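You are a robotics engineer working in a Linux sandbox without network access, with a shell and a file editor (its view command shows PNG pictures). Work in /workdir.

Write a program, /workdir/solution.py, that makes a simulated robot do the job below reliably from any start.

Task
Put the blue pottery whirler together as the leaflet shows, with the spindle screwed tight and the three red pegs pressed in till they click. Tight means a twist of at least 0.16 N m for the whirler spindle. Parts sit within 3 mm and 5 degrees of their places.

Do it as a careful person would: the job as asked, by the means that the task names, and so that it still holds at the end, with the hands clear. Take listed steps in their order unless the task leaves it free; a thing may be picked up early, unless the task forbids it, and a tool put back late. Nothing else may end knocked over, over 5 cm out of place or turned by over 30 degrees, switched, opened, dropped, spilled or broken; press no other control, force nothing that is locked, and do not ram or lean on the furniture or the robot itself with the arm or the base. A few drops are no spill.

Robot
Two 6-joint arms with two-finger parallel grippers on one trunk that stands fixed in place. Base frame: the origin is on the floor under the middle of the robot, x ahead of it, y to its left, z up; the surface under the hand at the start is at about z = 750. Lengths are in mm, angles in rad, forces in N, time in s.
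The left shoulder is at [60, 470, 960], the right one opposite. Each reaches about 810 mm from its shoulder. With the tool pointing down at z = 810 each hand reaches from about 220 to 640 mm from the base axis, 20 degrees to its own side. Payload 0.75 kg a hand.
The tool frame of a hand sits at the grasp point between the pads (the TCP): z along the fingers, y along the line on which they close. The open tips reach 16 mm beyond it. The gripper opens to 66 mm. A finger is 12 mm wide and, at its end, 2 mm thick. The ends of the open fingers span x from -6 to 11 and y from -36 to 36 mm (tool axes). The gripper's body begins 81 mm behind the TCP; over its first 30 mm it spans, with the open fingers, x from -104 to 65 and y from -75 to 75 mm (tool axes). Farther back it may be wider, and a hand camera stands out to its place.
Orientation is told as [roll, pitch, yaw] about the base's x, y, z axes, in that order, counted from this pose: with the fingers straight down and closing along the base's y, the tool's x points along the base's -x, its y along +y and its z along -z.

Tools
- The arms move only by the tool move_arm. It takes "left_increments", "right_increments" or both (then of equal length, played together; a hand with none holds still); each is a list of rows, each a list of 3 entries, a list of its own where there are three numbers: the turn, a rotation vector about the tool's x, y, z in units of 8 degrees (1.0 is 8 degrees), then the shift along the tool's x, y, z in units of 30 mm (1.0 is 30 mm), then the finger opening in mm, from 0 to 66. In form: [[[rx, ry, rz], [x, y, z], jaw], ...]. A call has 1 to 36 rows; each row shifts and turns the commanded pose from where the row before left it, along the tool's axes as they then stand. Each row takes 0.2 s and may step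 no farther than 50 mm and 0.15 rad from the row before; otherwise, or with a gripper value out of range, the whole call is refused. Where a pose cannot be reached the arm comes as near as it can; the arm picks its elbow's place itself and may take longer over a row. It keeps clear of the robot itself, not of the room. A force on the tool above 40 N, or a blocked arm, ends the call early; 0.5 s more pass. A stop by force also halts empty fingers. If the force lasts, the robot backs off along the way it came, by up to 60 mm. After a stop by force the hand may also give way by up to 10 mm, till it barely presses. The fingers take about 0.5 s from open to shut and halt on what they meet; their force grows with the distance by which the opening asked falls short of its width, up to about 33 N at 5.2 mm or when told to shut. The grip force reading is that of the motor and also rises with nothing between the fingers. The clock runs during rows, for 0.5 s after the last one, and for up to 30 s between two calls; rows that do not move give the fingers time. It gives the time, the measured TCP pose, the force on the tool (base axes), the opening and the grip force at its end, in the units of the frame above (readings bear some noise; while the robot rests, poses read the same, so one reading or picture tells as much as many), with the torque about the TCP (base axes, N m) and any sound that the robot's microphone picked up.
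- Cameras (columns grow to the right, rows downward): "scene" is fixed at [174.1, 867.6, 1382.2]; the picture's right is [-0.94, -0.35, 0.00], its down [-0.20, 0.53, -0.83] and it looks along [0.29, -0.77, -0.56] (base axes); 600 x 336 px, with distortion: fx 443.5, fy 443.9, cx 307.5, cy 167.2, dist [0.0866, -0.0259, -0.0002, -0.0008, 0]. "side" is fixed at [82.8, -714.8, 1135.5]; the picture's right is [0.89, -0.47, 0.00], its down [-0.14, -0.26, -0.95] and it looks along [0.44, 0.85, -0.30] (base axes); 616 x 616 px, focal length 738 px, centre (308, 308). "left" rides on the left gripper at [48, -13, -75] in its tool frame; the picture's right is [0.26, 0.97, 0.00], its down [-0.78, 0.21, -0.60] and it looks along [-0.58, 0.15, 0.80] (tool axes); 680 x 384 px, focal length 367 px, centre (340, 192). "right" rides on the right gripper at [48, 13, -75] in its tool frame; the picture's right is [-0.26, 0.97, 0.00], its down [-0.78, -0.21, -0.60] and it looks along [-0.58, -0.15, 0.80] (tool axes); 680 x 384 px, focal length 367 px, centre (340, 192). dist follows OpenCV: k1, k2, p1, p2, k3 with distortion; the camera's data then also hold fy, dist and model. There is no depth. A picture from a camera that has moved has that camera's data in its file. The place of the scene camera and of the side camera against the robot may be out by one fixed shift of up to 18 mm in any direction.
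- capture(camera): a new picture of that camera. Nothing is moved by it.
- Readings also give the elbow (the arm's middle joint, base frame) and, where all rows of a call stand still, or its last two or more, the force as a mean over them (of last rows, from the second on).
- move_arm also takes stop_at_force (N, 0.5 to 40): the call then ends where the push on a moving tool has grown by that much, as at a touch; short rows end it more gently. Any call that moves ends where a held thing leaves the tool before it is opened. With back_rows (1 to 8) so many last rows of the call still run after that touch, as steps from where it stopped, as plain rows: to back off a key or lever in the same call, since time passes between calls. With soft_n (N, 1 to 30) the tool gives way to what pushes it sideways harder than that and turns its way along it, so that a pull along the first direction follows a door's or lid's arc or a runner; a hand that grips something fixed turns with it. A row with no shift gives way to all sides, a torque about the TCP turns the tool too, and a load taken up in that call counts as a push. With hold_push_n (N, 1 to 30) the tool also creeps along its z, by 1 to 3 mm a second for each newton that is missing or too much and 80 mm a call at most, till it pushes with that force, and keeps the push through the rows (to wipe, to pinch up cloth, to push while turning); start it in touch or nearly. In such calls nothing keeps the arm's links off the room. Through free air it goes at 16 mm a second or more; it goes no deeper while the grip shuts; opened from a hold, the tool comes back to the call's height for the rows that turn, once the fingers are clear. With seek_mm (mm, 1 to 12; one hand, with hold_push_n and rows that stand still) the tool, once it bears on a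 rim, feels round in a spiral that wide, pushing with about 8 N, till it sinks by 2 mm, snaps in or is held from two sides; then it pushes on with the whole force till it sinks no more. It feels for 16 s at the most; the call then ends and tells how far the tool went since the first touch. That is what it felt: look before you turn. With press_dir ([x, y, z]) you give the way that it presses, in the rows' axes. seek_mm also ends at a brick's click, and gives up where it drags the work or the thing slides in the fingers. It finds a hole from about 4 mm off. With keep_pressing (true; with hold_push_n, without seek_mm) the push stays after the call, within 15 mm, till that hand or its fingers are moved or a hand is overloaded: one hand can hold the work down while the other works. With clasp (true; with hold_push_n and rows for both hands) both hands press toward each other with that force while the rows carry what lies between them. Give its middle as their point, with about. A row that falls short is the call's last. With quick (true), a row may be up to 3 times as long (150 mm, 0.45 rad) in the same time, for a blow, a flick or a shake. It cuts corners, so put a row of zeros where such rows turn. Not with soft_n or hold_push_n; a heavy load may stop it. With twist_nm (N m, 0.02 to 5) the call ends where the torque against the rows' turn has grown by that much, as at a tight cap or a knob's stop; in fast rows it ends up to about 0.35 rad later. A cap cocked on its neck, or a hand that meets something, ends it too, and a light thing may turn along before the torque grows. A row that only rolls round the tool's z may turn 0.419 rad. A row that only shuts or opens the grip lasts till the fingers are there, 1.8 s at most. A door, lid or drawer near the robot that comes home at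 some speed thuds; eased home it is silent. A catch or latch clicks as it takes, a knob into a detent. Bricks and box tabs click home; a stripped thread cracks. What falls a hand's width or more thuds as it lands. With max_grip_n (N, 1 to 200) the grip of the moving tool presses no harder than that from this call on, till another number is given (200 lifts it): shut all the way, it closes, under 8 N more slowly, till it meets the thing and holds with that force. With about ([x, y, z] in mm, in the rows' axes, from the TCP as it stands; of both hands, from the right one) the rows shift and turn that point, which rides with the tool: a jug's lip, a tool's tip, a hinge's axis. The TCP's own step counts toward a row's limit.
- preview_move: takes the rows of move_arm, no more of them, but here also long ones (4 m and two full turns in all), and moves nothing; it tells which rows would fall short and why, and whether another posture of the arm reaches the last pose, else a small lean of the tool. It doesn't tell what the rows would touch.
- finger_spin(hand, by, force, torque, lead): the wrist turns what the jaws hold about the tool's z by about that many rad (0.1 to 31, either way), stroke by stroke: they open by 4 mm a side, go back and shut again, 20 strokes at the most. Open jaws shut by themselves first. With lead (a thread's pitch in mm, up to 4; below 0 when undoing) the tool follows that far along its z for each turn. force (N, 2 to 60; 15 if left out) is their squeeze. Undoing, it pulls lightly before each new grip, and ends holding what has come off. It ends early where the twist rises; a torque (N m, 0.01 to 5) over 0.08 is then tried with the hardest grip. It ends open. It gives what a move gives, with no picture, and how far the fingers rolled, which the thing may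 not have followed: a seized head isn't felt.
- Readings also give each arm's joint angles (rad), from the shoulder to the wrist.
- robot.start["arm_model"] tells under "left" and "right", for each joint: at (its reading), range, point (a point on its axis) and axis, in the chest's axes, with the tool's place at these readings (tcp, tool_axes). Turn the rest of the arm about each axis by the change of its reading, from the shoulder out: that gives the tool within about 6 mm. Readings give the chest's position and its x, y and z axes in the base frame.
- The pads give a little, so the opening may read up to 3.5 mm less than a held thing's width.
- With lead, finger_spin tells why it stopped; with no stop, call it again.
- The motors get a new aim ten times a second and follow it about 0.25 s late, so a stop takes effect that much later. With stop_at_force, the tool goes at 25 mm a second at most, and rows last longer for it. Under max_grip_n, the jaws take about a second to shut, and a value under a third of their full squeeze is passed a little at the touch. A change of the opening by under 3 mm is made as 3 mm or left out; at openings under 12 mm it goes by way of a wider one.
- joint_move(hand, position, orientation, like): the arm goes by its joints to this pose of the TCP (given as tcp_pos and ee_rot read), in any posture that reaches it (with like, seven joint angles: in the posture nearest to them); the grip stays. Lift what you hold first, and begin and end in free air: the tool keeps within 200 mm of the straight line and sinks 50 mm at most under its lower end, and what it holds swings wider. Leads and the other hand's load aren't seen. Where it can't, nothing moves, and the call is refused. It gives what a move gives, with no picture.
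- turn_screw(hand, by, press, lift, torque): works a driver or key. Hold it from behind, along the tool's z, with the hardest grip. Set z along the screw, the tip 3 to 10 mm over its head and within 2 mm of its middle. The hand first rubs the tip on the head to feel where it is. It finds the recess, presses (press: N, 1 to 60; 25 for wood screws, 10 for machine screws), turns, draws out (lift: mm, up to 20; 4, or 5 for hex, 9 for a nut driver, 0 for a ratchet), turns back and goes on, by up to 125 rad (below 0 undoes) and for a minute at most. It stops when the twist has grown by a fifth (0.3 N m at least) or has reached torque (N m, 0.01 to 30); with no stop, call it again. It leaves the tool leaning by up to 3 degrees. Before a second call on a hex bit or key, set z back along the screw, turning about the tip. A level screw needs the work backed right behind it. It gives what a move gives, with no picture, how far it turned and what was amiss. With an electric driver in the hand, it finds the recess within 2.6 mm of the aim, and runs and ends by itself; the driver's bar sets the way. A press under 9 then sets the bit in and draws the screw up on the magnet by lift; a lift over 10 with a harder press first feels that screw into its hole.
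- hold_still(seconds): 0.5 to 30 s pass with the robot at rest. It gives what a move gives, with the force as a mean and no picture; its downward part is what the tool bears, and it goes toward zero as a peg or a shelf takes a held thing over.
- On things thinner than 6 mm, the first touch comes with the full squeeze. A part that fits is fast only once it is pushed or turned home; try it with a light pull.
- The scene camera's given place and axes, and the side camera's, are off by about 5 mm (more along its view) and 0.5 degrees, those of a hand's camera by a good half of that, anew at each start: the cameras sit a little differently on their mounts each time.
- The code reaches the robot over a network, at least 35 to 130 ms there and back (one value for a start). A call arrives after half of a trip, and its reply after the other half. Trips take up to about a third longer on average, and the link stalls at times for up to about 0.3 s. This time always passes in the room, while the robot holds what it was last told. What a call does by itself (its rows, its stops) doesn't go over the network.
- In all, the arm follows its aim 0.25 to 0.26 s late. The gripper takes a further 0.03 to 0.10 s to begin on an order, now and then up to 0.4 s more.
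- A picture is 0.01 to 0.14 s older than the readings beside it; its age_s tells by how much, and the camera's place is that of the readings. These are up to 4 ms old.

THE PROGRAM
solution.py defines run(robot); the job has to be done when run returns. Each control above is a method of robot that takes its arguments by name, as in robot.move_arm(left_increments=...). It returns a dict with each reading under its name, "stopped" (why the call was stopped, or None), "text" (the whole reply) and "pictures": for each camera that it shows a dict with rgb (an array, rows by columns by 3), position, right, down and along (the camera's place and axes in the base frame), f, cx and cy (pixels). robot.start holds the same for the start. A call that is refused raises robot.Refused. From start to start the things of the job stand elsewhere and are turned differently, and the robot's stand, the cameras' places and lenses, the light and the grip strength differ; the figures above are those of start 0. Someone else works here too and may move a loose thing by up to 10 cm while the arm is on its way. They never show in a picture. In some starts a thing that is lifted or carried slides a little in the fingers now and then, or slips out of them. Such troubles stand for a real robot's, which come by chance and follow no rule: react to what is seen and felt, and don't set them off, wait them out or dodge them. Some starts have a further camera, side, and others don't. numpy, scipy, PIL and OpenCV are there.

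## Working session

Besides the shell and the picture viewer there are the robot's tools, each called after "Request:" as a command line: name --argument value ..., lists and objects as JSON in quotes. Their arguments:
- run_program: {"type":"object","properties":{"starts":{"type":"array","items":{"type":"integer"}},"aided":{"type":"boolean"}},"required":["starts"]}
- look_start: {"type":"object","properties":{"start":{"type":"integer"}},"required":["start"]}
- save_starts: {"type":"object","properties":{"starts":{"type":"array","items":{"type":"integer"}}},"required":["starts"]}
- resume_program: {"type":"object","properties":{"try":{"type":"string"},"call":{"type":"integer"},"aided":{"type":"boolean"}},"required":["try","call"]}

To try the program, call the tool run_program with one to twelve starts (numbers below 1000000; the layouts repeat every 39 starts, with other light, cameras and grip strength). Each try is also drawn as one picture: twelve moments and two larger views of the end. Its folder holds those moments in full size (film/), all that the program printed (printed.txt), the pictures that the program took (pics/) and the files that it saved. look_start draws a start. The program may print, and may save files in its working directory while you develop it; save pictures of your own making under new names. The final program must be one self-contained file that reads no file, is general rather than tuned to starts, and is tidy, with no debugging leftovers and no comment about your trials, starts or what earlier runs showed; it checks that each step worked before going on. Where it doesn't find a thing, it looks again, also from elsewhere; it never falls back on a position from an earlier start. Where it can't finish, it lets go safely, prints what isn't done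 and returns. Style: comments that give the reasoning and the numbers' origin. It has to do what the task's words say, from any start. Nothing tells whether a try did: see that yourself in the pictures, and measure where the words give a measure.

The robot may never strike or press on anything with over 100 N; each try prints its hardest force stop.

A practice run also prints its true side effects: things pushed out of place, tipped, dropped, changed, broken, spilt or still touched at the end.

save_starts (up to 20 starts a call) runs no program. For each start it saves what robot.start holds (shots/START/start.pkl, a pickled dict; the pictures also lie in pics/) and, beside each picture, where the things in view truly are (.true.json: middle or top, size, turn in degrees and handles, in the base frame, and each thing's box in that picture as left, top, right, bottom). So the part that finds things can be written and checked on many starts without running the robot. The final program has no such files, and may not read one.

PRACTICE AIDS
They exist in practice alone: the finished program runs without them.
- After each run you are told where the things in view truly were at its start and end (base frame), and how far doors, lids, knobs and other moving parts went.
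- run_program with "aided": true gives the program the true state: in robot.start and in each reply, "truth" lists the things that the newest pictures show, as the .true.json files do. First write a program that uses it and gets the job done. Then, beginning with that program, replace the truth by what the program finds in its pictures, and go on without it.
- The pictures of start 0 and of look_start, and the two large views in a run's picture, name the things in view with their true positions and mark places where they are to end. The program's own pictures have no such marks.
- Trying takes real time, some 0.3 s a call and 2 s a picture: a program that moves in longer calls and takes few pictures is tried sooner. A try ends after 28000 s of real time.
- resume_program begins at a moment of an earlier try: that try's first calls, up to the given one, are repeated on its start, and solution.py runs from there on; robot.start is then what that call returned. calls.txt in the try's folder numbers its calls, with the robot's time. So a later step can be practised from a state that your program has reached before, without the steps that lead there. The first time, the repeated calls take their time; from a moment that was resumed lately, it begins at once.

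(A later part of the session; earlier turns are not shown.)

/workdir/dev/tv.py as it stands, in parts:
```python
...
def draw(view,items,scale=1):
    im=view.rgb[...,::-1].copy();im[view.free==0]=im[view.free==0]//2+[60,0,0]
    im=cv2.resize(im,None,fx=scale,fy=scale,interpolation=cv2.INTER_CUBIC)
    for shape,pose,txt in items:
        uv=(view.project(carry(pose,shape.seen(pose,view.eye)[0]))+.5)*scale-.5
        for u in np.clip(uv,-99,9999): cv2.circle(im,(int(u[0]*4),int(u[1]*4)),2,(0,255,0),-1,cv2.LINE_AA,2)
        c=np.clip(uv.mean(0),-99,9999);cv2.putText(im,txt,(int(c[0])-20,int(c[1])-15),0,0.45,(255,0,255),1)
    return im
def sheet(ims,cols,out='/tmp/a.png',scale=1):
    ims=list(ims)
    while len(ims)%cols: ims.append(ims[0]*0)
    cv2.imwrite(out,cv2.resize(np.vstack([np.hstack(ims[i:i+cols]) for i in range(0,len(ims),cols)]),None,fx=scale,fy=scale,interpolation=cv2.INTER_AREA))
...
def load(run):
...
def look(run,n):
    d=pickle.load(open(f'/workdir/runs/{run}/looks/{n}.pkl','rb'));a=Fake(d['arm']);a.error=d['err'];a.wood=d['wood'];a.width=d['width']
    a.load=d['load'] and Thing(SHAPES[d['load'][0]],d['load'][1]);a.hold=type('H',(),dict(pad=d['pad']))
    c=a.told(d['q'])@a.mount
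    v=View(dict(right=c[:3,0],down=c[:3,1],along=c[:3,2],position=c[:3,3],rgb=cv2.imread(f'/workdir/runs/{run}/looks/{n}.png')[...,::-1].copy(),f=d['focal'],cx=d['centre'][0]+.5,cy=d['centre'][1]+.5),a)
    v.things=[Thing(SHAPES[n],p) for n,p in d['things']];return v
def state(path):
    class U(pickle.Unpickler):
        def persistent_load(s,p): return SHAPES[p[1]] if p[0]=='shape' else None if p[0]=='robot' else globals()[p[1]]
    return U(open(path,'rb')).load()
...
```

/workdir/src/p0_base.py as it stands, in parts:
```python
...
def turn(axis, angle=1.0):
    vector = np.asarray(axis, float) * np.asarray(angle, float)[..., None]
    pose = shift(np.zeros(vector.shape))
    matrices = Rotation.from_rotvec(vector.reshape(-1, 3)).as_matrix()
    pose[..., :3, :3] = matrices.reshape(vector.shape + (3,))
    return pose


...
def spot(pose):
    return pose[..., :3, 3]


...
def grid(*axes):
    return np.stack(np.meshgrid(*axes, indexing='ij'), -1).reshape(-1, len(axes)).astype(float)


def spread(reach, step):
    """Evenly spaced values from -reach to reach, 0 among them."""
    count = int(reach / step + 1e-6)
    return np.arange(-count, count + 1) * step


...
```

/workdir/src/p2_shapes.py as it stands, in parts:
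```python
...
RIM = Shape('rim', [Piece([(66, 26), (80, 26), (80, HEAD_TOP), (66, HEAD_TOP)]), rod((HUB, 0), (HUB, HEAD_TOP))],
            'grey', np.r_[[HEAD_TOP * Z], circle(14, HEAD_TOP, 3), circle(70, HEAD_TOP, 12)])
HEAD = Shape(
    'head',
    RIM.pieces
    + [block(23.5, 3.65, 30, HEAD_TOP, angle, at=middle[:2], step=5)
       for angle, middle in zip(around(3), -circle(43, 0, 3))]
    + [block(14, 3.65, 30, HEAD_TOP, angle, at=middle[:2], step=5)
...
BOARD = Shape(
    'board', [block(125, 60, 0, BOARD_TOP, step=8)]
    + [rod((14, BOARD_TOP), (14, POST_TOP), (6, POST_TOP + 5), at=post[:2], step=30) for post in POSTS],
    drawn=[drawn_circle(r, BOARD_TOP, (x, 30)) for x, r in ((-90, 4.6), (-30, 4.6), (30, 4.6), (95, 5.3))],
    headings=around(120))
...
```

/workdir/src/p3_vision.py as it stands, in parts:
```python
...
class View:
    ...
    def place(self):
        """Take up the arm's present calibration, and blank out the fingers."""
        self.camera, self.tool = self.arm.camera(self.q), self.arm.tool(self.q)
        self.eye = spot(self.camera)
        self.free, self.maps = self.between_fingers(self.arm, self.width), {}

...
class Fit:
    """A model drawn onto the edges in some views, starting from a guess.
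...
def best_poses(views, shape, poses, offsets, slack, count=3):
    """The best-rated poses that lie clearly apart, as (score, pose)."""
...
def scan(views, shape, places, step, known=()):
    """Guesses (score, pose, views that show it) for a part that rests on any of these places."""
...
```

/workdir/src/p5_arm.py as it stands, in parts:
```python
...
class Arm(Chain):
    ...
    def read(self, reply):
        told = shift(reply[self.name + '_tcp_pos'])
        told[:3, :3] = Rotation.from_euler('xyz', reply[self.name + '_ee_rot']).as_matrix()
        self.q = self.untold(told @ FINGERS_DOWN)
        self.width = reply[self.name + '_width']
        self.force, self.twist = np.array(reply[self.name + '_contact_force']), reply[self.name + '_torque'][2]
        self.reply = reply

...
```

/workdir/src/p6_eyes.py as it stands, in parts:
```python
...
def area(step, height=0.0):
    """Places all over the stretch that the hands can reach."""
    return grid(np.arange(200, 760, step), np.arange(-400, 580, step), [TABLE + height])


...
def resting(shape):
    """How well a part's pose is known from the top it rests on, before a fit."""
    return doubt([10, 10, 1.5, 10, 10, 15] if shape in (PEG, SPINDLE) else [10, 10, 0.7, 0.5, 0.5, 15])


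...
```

```bash
cd /workdir && cat dev/trace.py dev/e14.py dev/e13.py dev/tr.sh dev/last.py dev/tv.py dev/plan1.py dev/plan2.py; ls dev runs
```

```text
import pickle,time,os
np.set_printoptions(precision=2,suppress=True,linewidth=250)
class Counted:
    """counts calls as calls.txt does, logs replies"""
    n=0;clock=0
    def __init__(s,r): s.r=r;s.start=r.start;s.Refused=r.Refused
    def __getattr__(s,k):
        f=getattr(s.r,k)
        def g(**a):
            out=f(**a);Counted.n+=1;Counted.clock=out.get('clock',Counted.clock)
            if k!='capture':
                extra=[l for l in out['text'].split('\n') if not l.startswith(('left','right','chest','clock'))]
                if extra: TRACE('TEXT',extra,[x for x in out if not x.startswith(('left','right','chest','clock','text','stopped','pictures'))])
                LOG.append((Counted.n,k,a,{x:y for x,y in out.items() if x!='pictures'}))
            return out
        return g
LOG=[]
def TRACE(tag,*a):
    def f(x):
        if isinstance(x,Fit): return f"[{getattr(x.shape,'name','')} {spot(x.pose)} z{x.pose[:3,2]} m{x.match:.2f} v{x.visible:.2f} t{x.tint:.2f}]"
        if isinstance(x,Hold): return f'H(w{x.thickness:.0f} jaw{x.jaw:.0f} h{carry(x.tool,x.pad[None])[0,2]:.0f} tilt{np.arctan2(x.tool[0,2],-x.tool[2,2])/DEG:.0f} c{x.cost:.1f})'
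        if isinstance(x,Chain): return x.name
        if isinstance(x,Shape): return x.name
        if isinstance(x,Thing): return f"<{x.shape.name} {spot(x.pose)} z{x.pose[:3,2]}>"
        if isinstance(x,np.ndarray) and x.shape==(4,4): return f"P{spot(x)}z{x[:3,2]}"
        if isinstance(x,np.ndarray) and x.size>12: return f"rms{np.sqrt(np.mean(x**2)):.2f}"
        if isinstance(x,float): return f"{x:.2f}"
        return str(x)
    with open('trace.txt','a') as o: print(f'#{Counted.n} t{Counted.clock:.0f} c{time.process_time():.0f}',tag,*map(f,a),file=o)
    if tag=='step': checkpoint(*a)
SHAPES={s.name:s for s in (FOOT,SPINDLE,PEG,WASHER,BALL_RING,HEAD,BOARD,LEAFLET,RIM,SHEET)}
class _P(pickle.Pickler):
    def persistent_id(s,o):
        if isinstance(o,Shape): return ('shape',o.name)
        if isinstance(o,Counted): return ('robot',)
        if isinstance(o,type) and o.__name__ in ('Thing','Room','Arm','Eyes','Job','Hands','View','Hold','Job'): return ('class',o.__name__)
def checkpoint(job,*a):
    views=job.views;job.views=[]
    with open(f'state_{Counted.n}.pkl','wb') as o: _P(o).dump(job)
    job.views=views;save_log()
def save_log(): pickle.dump(LOG,open('log.pkl','wb'))
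def restore(path,robot):
    class U(pickle.Unpickler):
        def persistent_load(s,p): return SHAPES[p[1]] if p[0]=='shape' else robot if p[0]=='robot' else globals()[p[1]]
    Counted.n=int(path.split('_')[-1][:-4])
    e=U(open(path,'rb')).load()
    for a in e.arms:
        q,w=a.q,a.width;a.read(robot.start);TRACE('restore',a,(a.q-q)*1000,a.width-w,robot.start.get('stopped'))
        assert np.abs(a.q-q).max()<.04 and abs(a.width-w)<3,'replay differs'
    return e
def dump_views(e,name='views.pkl'):
    pickle.dump(dict(err=[a.error for a in e.arms],wood=[a.wood for a in e.arms],foot=e.foot.pose,views=[(v.arm.name,v.q,v.width,cv2.imencode('.png',v.rgb)[1]) for v in e.views]),open(name,'wb'))
_look=Eyes.look
def _traced_look(s,arm):
    v=_look(s,arm);os.makedirs('looks',exist_ok=True);cv2.imwrite(f'looks/{Counted.n}.png',v.rgb[...,::-1])
    pickle.dump(dict(arm=arm.name,q=v.q,width=v.width,err=arm.error,wood=arm.wood,focal=v.focal,centre=v.centre,load=v.load and (v.load.shape.name,v.load.pose),pad=getattr(arm,'hold',None) and arm.hold.pad,things=[(t.shape.name,t.pose) for t in s.room.things]),open(f'looks/{Counted.n}.pkl','wb'))
    return v
Eyes.look=_traced_look
def run(robot):
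    import traceback
    e=Job(Counted(robot))
    try: e.assemble()
    except Exception as x: print('FAILED',x,[l.strip() for l in traceback.format_exc().split('\n') if ', in ' in l][-4:])
    TRACE('step',e)
def run(robot):
    robot=Counted(robot)
    e=restore('/workdir/runs/016_start0/state_130.pkl',robot);e.__class__=Job;e.head=None
    sp=e.room.of(SPINDLE)[0];e.stack=[sp]
    for a in e.arms: a.hold=None
    e.see_whirler(e.look(e.left))
    W=e.room.of(WASHER);h=58
    for t in (W[0],e.room.of(BALL_RING)[0],W[1],e.room.of(HEAD)[0]):
        e.slip_on(t,h);h+=THICKNESS.get(t.shape,0)
        TRACE('step',e)
#!/bin/bash
# tr.sh RUN [pattern]: compact trace
sed 's/\[ */[/g; s/  */ /g; s/ \]/]/g; s/-0\.\([] ]\)/0\1/g; s/\.\([] ]\)/\1/g; s/ t[0-9]* c[0-9]*//; s/z\[0 0 1\]//g' /workdir/runs/$1*/trace.txt | grep -E "${2:-.}" | cut -c1-${3:-170}
# last.py run n [cols] [scale] : sheet of the last n hand pictures
import sys,glob,cv2,numpy as np
run=sys.argv[1];fs=sorted(f for f in glob.glob(f'/workdir/runs/{run}/pics/*.png') if f.endswith(('left.png','right.png')))
if ',' in sys.argv[2]: fs=[f for f in fs if str(int(f.split('/')[-1].split('_')[0])) in sys.argv[2].split(',')]
else: fs=fs[-int(sys.argv[2]):]
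cols=int(sys.argv[3]) if len(sys.argv)>3 else 2;sc=float(sys.argv[4]) if len(sys.argv)>4 else .8
ims=[cv2.putText(cv2.imread(f),f.split('/')[-1][:-4],(5,375),0,.7,(0,255,255),2) for f in fs]
while len(ims)%cols: ims.append(ims[0]*0)
cv2.imwrite('/tmp/a.png',cv2.resize(np.vstack([np.hstack(ims[i:i+cols]) for i in range(0,len(ims),cols)]),None,fx=sc,fy=sc,interpolation=cv2.INTER_AREA))
# offline helpers: load library, posed views of run 004
import glob,pickle,time,json,sys
exec(''.join(open(f).read() for f in sorted(glob.glob('/workdir/src/p?_*.py'))))
np.set_printoptions(precision=2,suppress=True,linewidth=220)
class Fake(Chain):
    width=66.;load=None
    def __init__(s,n): Chain.__init__(s,n);s.name=n
def draw(view,items,scale=1):
    im=view.rgb[...,::-1].copy();im[view.free==0]=im[view.free==0]//2+[60,0,0]
    im=cv2.resize(im,None,fx=scale,fy=scale,interpolation=cv2.INTER_CUBIC)
    for shape,pose,txt in items:
        uv=(view.project(carry(pose,shape.seen(pose,view.eye)[0]))+.5)*scale-.5
        for u in np.clip(uv,-99,9999): cv2.circle(im,(int(u[0]*4),int(u[1]*4)),2,(0,255,0),-1,cv2.LINE_AA,2)
        c=np.clip(uv.mean(0),-99,9999);cv2.putText(im,txt,(int(c[0])-20,int(c[1])-15),0,0.45,(255,0,255),1)
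    return im
def sheet(ims,cols,out='/tmp/a.png',scale=1):
    ims=list(ims)
    while len(ims)%cols: ims.append(ims[0]*0)
    cv2.imwrite(out,cv2.resize(np.vstack([np.hstack(ims[i:i+cols]) for i in range(0,len(ims),cols)]),None,fx=scale,fy=scale,interpolation=cv2.INTER_AREA))
def run_pics(run,hands=('left','right')):
    out=[]
    for f in sorted(glob.glob(f'/workdir/runs/{run}/pics/*.json')):
        h=f[:-5].split('_')[-1]
        if h in hands:
            p=json.load(open(f));p=p.get('camera',p) if 'position' not in p else p
            p={k:np.array(v) if isinstance(v,list) else v for k,v in p.items()};p['rgb']=cv2.imread(f[:-4]+'png')[...,::-1].copy();p['file']=f
            out.append((h,p))
    return out
def load(run):
    d=pickle.load(open(f'/workdir/runs/{run}/views.pkl','rb'));A={}
    for n,err,w in zip(('left','right'),d['err'],d['wood']): A[n]=Fake(n);A[n].error=err;A[n].wood=w
    V=[]
    for n,q,width,png in d['views']:
        a=A[n];a.width=width;c=a.told(q)@a.mount
        V.append(View(dict(right=c[:3,0],down=c[:3,1],along=c[:3,2],position=c[:3,3],rgb=cv2.imdecode(png,1),f=367.4,cx=340,cy=192),a))
    for a in A.values(): a.wood=np.median(np.hstack([v.wood() for v in V if v.arm is a]),1)
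    return A,V,d['foot']
def truth(run):
    i=int(run.split('start')[1])%39;T={}
    for f in glob.glob(f'/workdir/shots/{i}/pics/*.true.json'):
        for x in json.load(open(f))['things']: T[(x['name'],tuple(x['centre']))]=x
    return list(T.values())
RUNS=['008_start0','009_start7','009_start13','009_start24','009_start27']
SHAPES={s.name:s for s in (FOOT,SPINDLE,PEG,WASHER,BALL_RING,HEAD,BOARD,LEAFLET,RIM,SHEET)}
def look(run,n):
    d=pickle.load(open(f'/workdir/runs/{run}/looks/{n}.pkl','rb'));a=Fake(d['arm']);a.error=d['err'];a.wood=d['wood'];a.width=d['width']
    a.load=d['load'] and Thing(SHAPES[d['load'][0]],d['load'][1]);a.hold=type('H',(),dict(pad=d['pad']))
    c=a.told(d['q'])@a.mount
    v=View(dict(right=c[:3,0],down=c[:3,1],along=c[:3,2],position=c[:3,3],rgb=cv2.imread(f'/workdir/runs/{run}/looks/{n}.png')[...,::-1].copy(),f=d['focal'],cx=d['centre'][0]+.5,cy=d['centre'][1]+.5),a)
    v.things=[Thing(SHAPES[n],p) for n,p in d['things']];return v
def state(path):
    class U(pickle.Unpickler):
        def persistent_load(s,p): return SHAPES[p[1]] if p[0]=='shape' else None if p[0]=='robot' else globals()[p[1]]
    return U(open(path,'rb')).load()
TRACE=lambda *a:0
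# offline planning over the layouts, from truth
exec(open('/workdir/dev/tv.py').read())
TRACE=lambda *a:0
def world(i):
    e=Hands.__new__(Hands);e.room=Room(unknown=0);e.chance=np.random.default_rng(0)
    e.left,e.right=e.arms=Fake('left'),Fake('right')
    for a in e.arms: a.q=PARKED.copy();a.load=None;a.jaw=66
    T=truth(f'start{i}');seen=set()
    ft=[t for t in T if 'foot' in t['name']][0]['centre']
    for t in T:
        n=t['name'].split()[-1];c=np.array(t['centre']);yaw=t['yaw']*DEG
        if (n,tuple(c)) in seen: continue
        seen.add((n,tuple(c)))
        if n=='foot': e.foot=th=Thing(FOOT,shift([*c[:2],750]))
        elif n=='head': th=Thing(HEAD,shift([*c[:2],750])@turn(Z,yaw))
        elif n=='board': th=Thing(BOARD,shift([*c[:2],750])@turn(Z,yaw+np.pi/2))
        elif n in('washer','ring'): th=Thing(WASHER if n=='washer' else BALL_RING,shift([*c[:2],776]))
        elif n in('peg','spindle'): th=Thing(PEG if n=='peg' else SPINDLE,shift(c)@turn(Z,yaw+(np.pi if n=='peg' else -np.pi/2))@turn(Y,t['tilt']*DEG))
        elif n=='leaflet': th=Thing(LEAFLET,shift([c[0]-92,c[1],750])@turn(Z,yaw+np.pi/2)@LEANING)
        e.room.things.append(th)
    if not e.room.of(LEAFLET): e.room.things.append(Thing(LEAFLET,shift([ft[0]+195,ft[1],750])@LEANING))
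    return e
exec(open('/workdir/dev/plan1.py').read().replace('Hands','Eyes'))
last=[]
TRACE=lambda *a:last.append(a)
for i in map(int,sys.argv[1:]):
    e=world(i);F=spot(e.foot.pose).copy();d=apart(F,spot(e.left.shoulder))
    if d>560:
        F[:2]-=(unit((F-spot(e.left.shoulder))[:2])*(d-550));e.foot.pose=shift(F)
    out=[];t0=time.time()
    def go(th,places,later=None):
        now=[t for t in e.room.things if t is not th]
        for k in range(3):
          try:
            arm,g,sp,rest=plan(e.arms,th,places,now,now if later is None else [t for t in later if t is not th]);out.append(f"{th.shape.name[:2]} {arm.name[0]}{last[-1][2]:.1f}{'R' if rest is not None else ''}"+(f'(w{g.thickness:.0f} j{g.jaw:.0f})' if g.cost>.45 else ''))
            if rest is None: break
            th.pose=rest
            if last[-1][2]<12: break
          except Trouble: out.append(f"{th.shape.name[:2]} FAIL{spot(th.pose)[:2].round()}");break
        if later is None: th.pose=places[0]
    H=e.room.of(HEAD)[0];top=Thing(HEAD,shift(F+Z*80));B=shift(carry(top.pose,BOSSES)+Z*-PEG_SHOULDER)
    go(e.room.of(SPINDLE)[0],shift(F+Z*76)[None])
    for p in e.room.of(PEG): go(p,B,[t for t in e.room.things if t.shape in(FOOT,BOARD,PEG,LEAFLET)]+[top])
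    H.pose=top.pose;out.append('|');e.room.things=[t for t in e.room.things if t.shape not in(WASHER,BALL_RING)]
    for k,p in enumerate(sorted(e.room.of(PEG),key=lambda p:p.pose[1,3])): go(p,B[::-1][k:])
    print(i,f'{d:.0f} {time.time()-t0:.0f}s',' '.join(out),flush=True)
dev:
an1.py
an2.py
an3.py
an4.py
crops.py
e1.py
e10.py
e11.py
e12.py
e13.py
e14.py
e2.py
e3.py
e4.py
e5.py
e6.py
e7.py
e8.py
e9.py
fing.py
geo1.py
geo2.py
geo3.py
geo4.py
geo5.py
geo6.py
kin.py
last.py
p7_old.py
plan1.py
plan2.py
plan3.py
plan4.py
sfm.py
sfm_004_start0.pkl
sfm_004_start5.pkl
shapes.py
sheet.py
stiff.py
top.py
tr.sh
trace.py
tv.py
views_004_start0.pkl
views_004_start5.pkl
vis.py

runs:
003_start0
004_start0
004_start5
005_start0
006_start0
007_start0
008_start0
009_start1
009_start13
009_start24
009_start27
009_start32
009_start7
010_start0
010_start1
010_start12
010_start27
010_start3
010_start32
011_start0
012_start0
013_start0
014_start0
015_start0
016_start0
017_start0
018_start0
019_start0
019_start1
```

```bash
cd /workdir && ls runs/018_start0 runs/019_start0 runs/019_start1 && dev/tr.sh 019_start0 'search|thing|board|leaflet|plan|before' && cat runs/019_start0/printed.txt
```

```text
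runs/018_start0:
calls.txt
film
film.png
log.pkl
pics
printed.txt
solution.py
state_176.pkl
state_224.pkl
state_264.pkl
state_318.pkl
trace.txt

runs/019_start0:
calls.txt
film
film.png
log.pkl
looks
pics
printed.txt
solution.py
state_76.pkl
trace.txt

runs/019_start1:
calls.txt
film
film.png
log.pkl
looks
pics
printed.txt
solution.py
state_43.pkl
trace.txt
#35 leaflet [sheet [661.46 157.96 755.6] z[0.5 0.04 0.87] m0.95 v0.21 t0.84]
#42 search 0.59 [head [484.35 306.87 750.15] z[-0.01 0 1] m0.43 v0.73 t0.91] 3 True
#42 search 0.84 [peg [334.12 18.23 757.01] z[0.86 0.5 0.01] m0.94 v0.93 t0.99] 3 True
#42 search 0.83 [peg [317.28 168.01 757.39] z[0.78 0.62 0.02] m0.91 v1.00 t0.99] 3 True
#42 search 0.80 [peg [638.45 -194.47 757.85] z[0.95 -0.33 -0.01] m0.89 v0.94 t0.92] 3 True
#42 search 0.90 [washer [507.36 -120.91 775.8]  m0.73 v0.94 t0.94] 3 True
#42 search 0.90 [washer [357.24 -120.78 775.06]  m0.76 v0.94 t0.96] 3 True
#42 search 0.74 [spindle [319.13 -168.3 770.79] z[0.95 0.04 0.3] m0.60 v0.88 t0.97] 1 True
#42 search 0.66 [spindle [319.72 -167.75 772.24] z[0.95 0.04 0.3] m0.51 v0.87 t0.97] 1 True
#42 search 0.57 [spindle [431.02 290.85 772.36] z[0.52 -0.84 0.15] m0.35 v1.00 t0.95] 3 True
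#42 board 0.73 [board [448.46 -90.78 749.42]  m0.88 v0.81 t1.00]
#49 search 0.59 [head [484.35 306.87 750.15] z[-0.01 0 1] m0.43 v0.73 t0.91] 3 True
#49 search 0.74 [spindle [319.13 -168.3 770.79] z[0.95 0.04 0.3] m0.60 v0.88 t0.97] 1 True
#49 search 0.66 [spindle [319.72 -167.75 772.24] z[0.95 0.04 0.3] m0.51 v0.87 t0.97] 1 True
#49 search 0.57 [spindle [431.02 290.85 772.36] z[0.52 -0.84 0.15] m0.35 v1.00 t0.95] 3 True
#55 search 0.59 [head [484.35 306.87 750.15] z[-0.01 0 1] m0.43 v0.73 t0.91] 3 True
#55 search 0.70 [spindle [310.33 -170.96 760.63] z[0.99 -0.07 -0.1] m0.70 v0.85 t0.98] 2 True
#62 search 0.59 [head [484.35 306.87 750.15] z[-0.01 0 1] m0.43 v0.73 t0.91] 3 True
#69 search 0.59 [head [484.35 306.87 750.15] z[-0.01 0 1] m0.43 v0.73 t0.91] 3 True
#76 search 0.56 [head [484.5 306.3 749.7] z[0 0.01 1] m0.45 v0.64 t0.86] 3 True
FAILED not all parts could be found ['File "solution.py", line 1828, in run', 'File "solution.py", line 1747, in assemble', 'File "solution.py", line 1219, in survey']
```

View /workdir/start0/pics/000_scene.png

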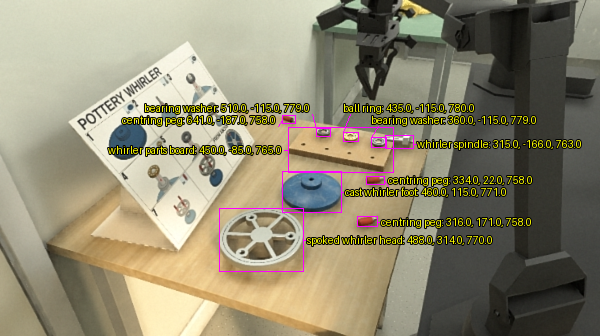

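```bash
cd /workdir && ls runs/019_start0/looks | head -50 | tr '\n' ' ' && cat > /tmp/t1.py <<'E'
exec(open('/workdir/dev/tv.py').read())
import os
run='019_start0'
ns=sorted(int(f[:-4]) for f in os.listdir(f'/workdir/runs/{run}/looks') if f.endswith('.pkl'))
V=[look(run,n) for n in ns]
st=state(f'/workdir/runs/{run}/state_76.pkl')
for v in V:
    a=st.left if v.arm.name=='left' else st.right
    v.arm.error=a.error;v.arm.wood=a.wood;v.place()
known=[t for t in st.room.things if t.shape is not BOARD]
res=scan(V,RIM,area(5),5,known)[:4]
ims=[]
for score,guess,best in res[:2]:
    print(score,spot(guess),[ns[V.index(b)] for b in best])
    fit=Fit(RIM,guess,best,resting(HEAD),4);print(' rim',spot(fit.pose),fit.match)
    t=time.time()
    for sc,g in best_poses(best,HEAD,turn(Z,HEAD.headings),spot(guess)+grid(spread(9,3),spread(9,3),[0]),2,3):
        f=Fit(HEAD,g,best,resting(HEAD));print('  ',sc,spot(g),spot(f.pose),f.match)
    print(time.time()-t)
    ims+=[draw(b,[(RIM,fit.pose,'')]) for b in best[:2]]
sheet(ims,2)
E
OMP_NUM_THREADS=1 python3 /tmp/t1.py
```

```text
11.pkl 11.png 13.pkl 13.png 15.pkl 15.png 17.pkl 17.png 20.pkl 20.png 22.pkl 22.png 25.pkl 25.png 27.pkl 27.png 29.pkl 29.png 3.pkl 3.png 31.pkl 31.png 33.pkl 33.png 35.pkl 35.png 37.pkl 37.png 39.pkl 39.png 42.pkl 42.png 45.pkl 45.png 47.pkl 47.png 49.pkl 49.png 5.pkl 5.png 51.pkl 51.png 53.pkl 53.png 55.pkl 55.png 58.pkl 58.png 60.pkl 60.png 0.5874413557546505 [485. 310. 750.] [7, 39, 5]
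 rim [484.85 308.52 749.6 ] 0.4132841328413284
   0.765213404602416 [491. 310. 750.] [491.95 309.42 750.16] 0.7211981566820277
   0.6464002595868031 [491. 310. 750.] [491.75 309.33 750.17] 0.6012304250559284
   0.5737720029134735 [491. 310. 750.] [491.47 309.37 750.2 ] 0.45031591039632396
2.189141035079956
0.47385374734885544 [490. 310. 750.] [33, 22, 13]
 rim [492.33 309.44 749.49] 0.7537688442211056
   0.42645037778921907 [490. 307. 750.] [492.49 309.45 749.32] 0.7837338262476895
   0.40441865486813694 [493. 307. 750.] [492.33 309.56 749.45] 0.6262135922330098
   0.38913826042575006 [493. 310. 750.] [492.33 309.53 749.48] 0.5611510791366906
1.9050300121307373
```

```bash
cd /workdir && cat runs/019_start1/printed.txt && dev/tr.sh 019_start1 'search|thing|plan' | tail -30 && sed -n 1,12p runs/018_start0/calls.txt | cut -c1-200 && python3 - <<'E'
import pickle
L=pickle.load(open('/workdir/runs/018_start0/log.pkl','rb'))
print(L[5][3]['text']); print(L[5][3].keys())
import glob
for f in glob.glob('/workdir/runs/*/log.pkl'):
    try: L=pickle.load(open(f,'rb'))
    except Exception as e: continue
    for x in L:
        try:
            if x[3].get('stopped'): print(f,x[0],x[3]['stopped'][:200])
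        except Exception: pass
E
```

```text
FAILED no way to take the peg ['File "solution.py", line 1828, in run', 'File "solution.py", line 1752, in assemble', 'File "solution.py", line 1616, in make_room', 'File "solution.py", line 1359, in plan']
#43 search 0.63 [head [577.16 182.43 748.67] z[0.01 -0.01 1] m0.66 v0.82 t0.94] 3 True
#43 search 0.85 [peg [638.95 -42.96 756.56] z[0.47 -0.88 -0.02] m0.74 v0.98 t0.93] 3 True
#43 search 0.84 [peg [336.71 -195.28 755.71] z[-0.01 1 0.06] m0.68 v0.94 t0.99] 3 True
#43 search 0.78 [peg [403.75 45.46 756.36] z[0.97 0.24 -0.03] m0.59 v0.93 t0.99] 3 True
#43 search 0.93 [washer [454.82 -301.41 776.91]  m0.74 v1.00 t0.99] 3 True
#43 search 0.91 [washer [604.91 -287.84 775.61]  m0.73 v1.00 t0.99] 3 True
#43 search 0.62 [spindle [461.46 -192.54 771.42] z[-0.15 -0.97 0.19] m0.51 v0.89 t0.80] 3 True
#43 thing <foot [517.56 -31.22 750] >
#43 thing <leaflet [707.15 -74.92 754.61] z[0.5 0.02 0.86]>
#43 thing <head [577.16 182.43 748.67] z[0.01 -0.01 1]>
#43 thing <peg [638.95 -42.96 756.56] z[0.47 -0.88 -0.02]>
#43 thing <peg [336.71 -195.28 755.71] z[-0.01 1 0.06]>
#43 thing <peg [403.75 45.46 756.36] z[0.97 0.24 -0.03]>
#43 thing <washer [454.82 -301.41 776.91] >
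#43 thing <washer [604.91 -287.84 775.61] >
#43 thing <spindle [461.46 -192.54 771.42] z[-0.15 -0.97 0.19]>
#43 thing <board [543.45 -262.38 749.98] >
#43 thing <ball ring [531.35 -293.64 776.01] >
#43 plan <spindle [461.46 -192.54 771.42] z[-0.15 -0.97 0.19]> 1.95 right H(w16 jaw32 h4 tilt-46 c0.0) P[0 0 0] None
#43 plan <peg [638.95 -42.96 756.56] z[0.47 -0.88 -0.02]> inf left H(w16 jaw30 h5 tilt66 c0.0) P[0 0 0] None
1 4.9 s move_arm
2 8.5 s move_arm
3 8.6 s capture
4 17.3 s move_arm
5 18.4 s move_arm
6 18.5 s capture
7 25.9 s move_arm
8 26.0 s capture
9 30.6 s move_arm
10 30.7 s capture
11 34.8 s move_arm
12 34.8 s capture
clock: 309.1
left_tcp_pos: [363.6, -109.0, 790.4]
left_ee_rot: [0.005, -0.398, -1.044]
left_contact_force: [-6.9, 13.2, 2.0]
left_torque: [-0.09, -0.07, -0.1]
left_width: 52.1
left_gripper_force: 0.1
left_joint angles: [1.096, 1.042, 0.0, 0.817, -0.035, 0.887, 0.07]
left_elbow: [192.0, 213.2, 1060.1]
right_tcp_pos: [268.8, -469.1, 1075.1]
right_ee_rot: [0.023, -0.056, -0.008]
right_contact_force: [1.0, -0.7, -0.9]
right_torque: [-0.02, -0.02, 0.02]
right_width: 33.7
right_gripper_force: 0.1
right_joint angles: [-0.017, -0.534, 0.0, 2.018, 0.023, 1.602, -0.009]
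right_elbow: [-41.1, -467.9, 1249.0]
left joints allow a turn about the tool's z of: [3.142, -2.967]
chest position: [-0.0, 0.0, 959.8]
chest axes: [[1.0, 0.0, 0.0], [0.0, 1.0, 0.0], [0.0, 0.0, 1.0]]
dict_keys(['stopped', 'text', 'clock', 'left_tcp_pos', 'left_ee_rot', 'left_contact_force', 'left_torque', 'left_width', 'left_gripper_force', 'left_joint angles', 'left_elbow', 'right_tcp_pos', 'right_ee_rot', 'right_contact_force', 'right_torque', 'right_width', 'right_gripper_force', 'right_joint angles', 'right_elbow', "left joints allow a turn about the tool's z of", 'chest position', 'chest axes'])
/workdir/runs/015_start0/log.pkl 78 the arm has no room for the strokes
/workdir/runs/015_start0/log.pkl 80 the arm has no room for the strokes
/workdir/runs/015_start0/log.pkl 82 the arm has no room for the strokes
/workdir/runs/015_start0/log.pkl 84 the arm has no room for the strokes
/workdir/runs/016_start0/log.pkl 116 stopped in row 3 (left hand): the torque grew by the amount asked; the commanded pose is now the measured one
```

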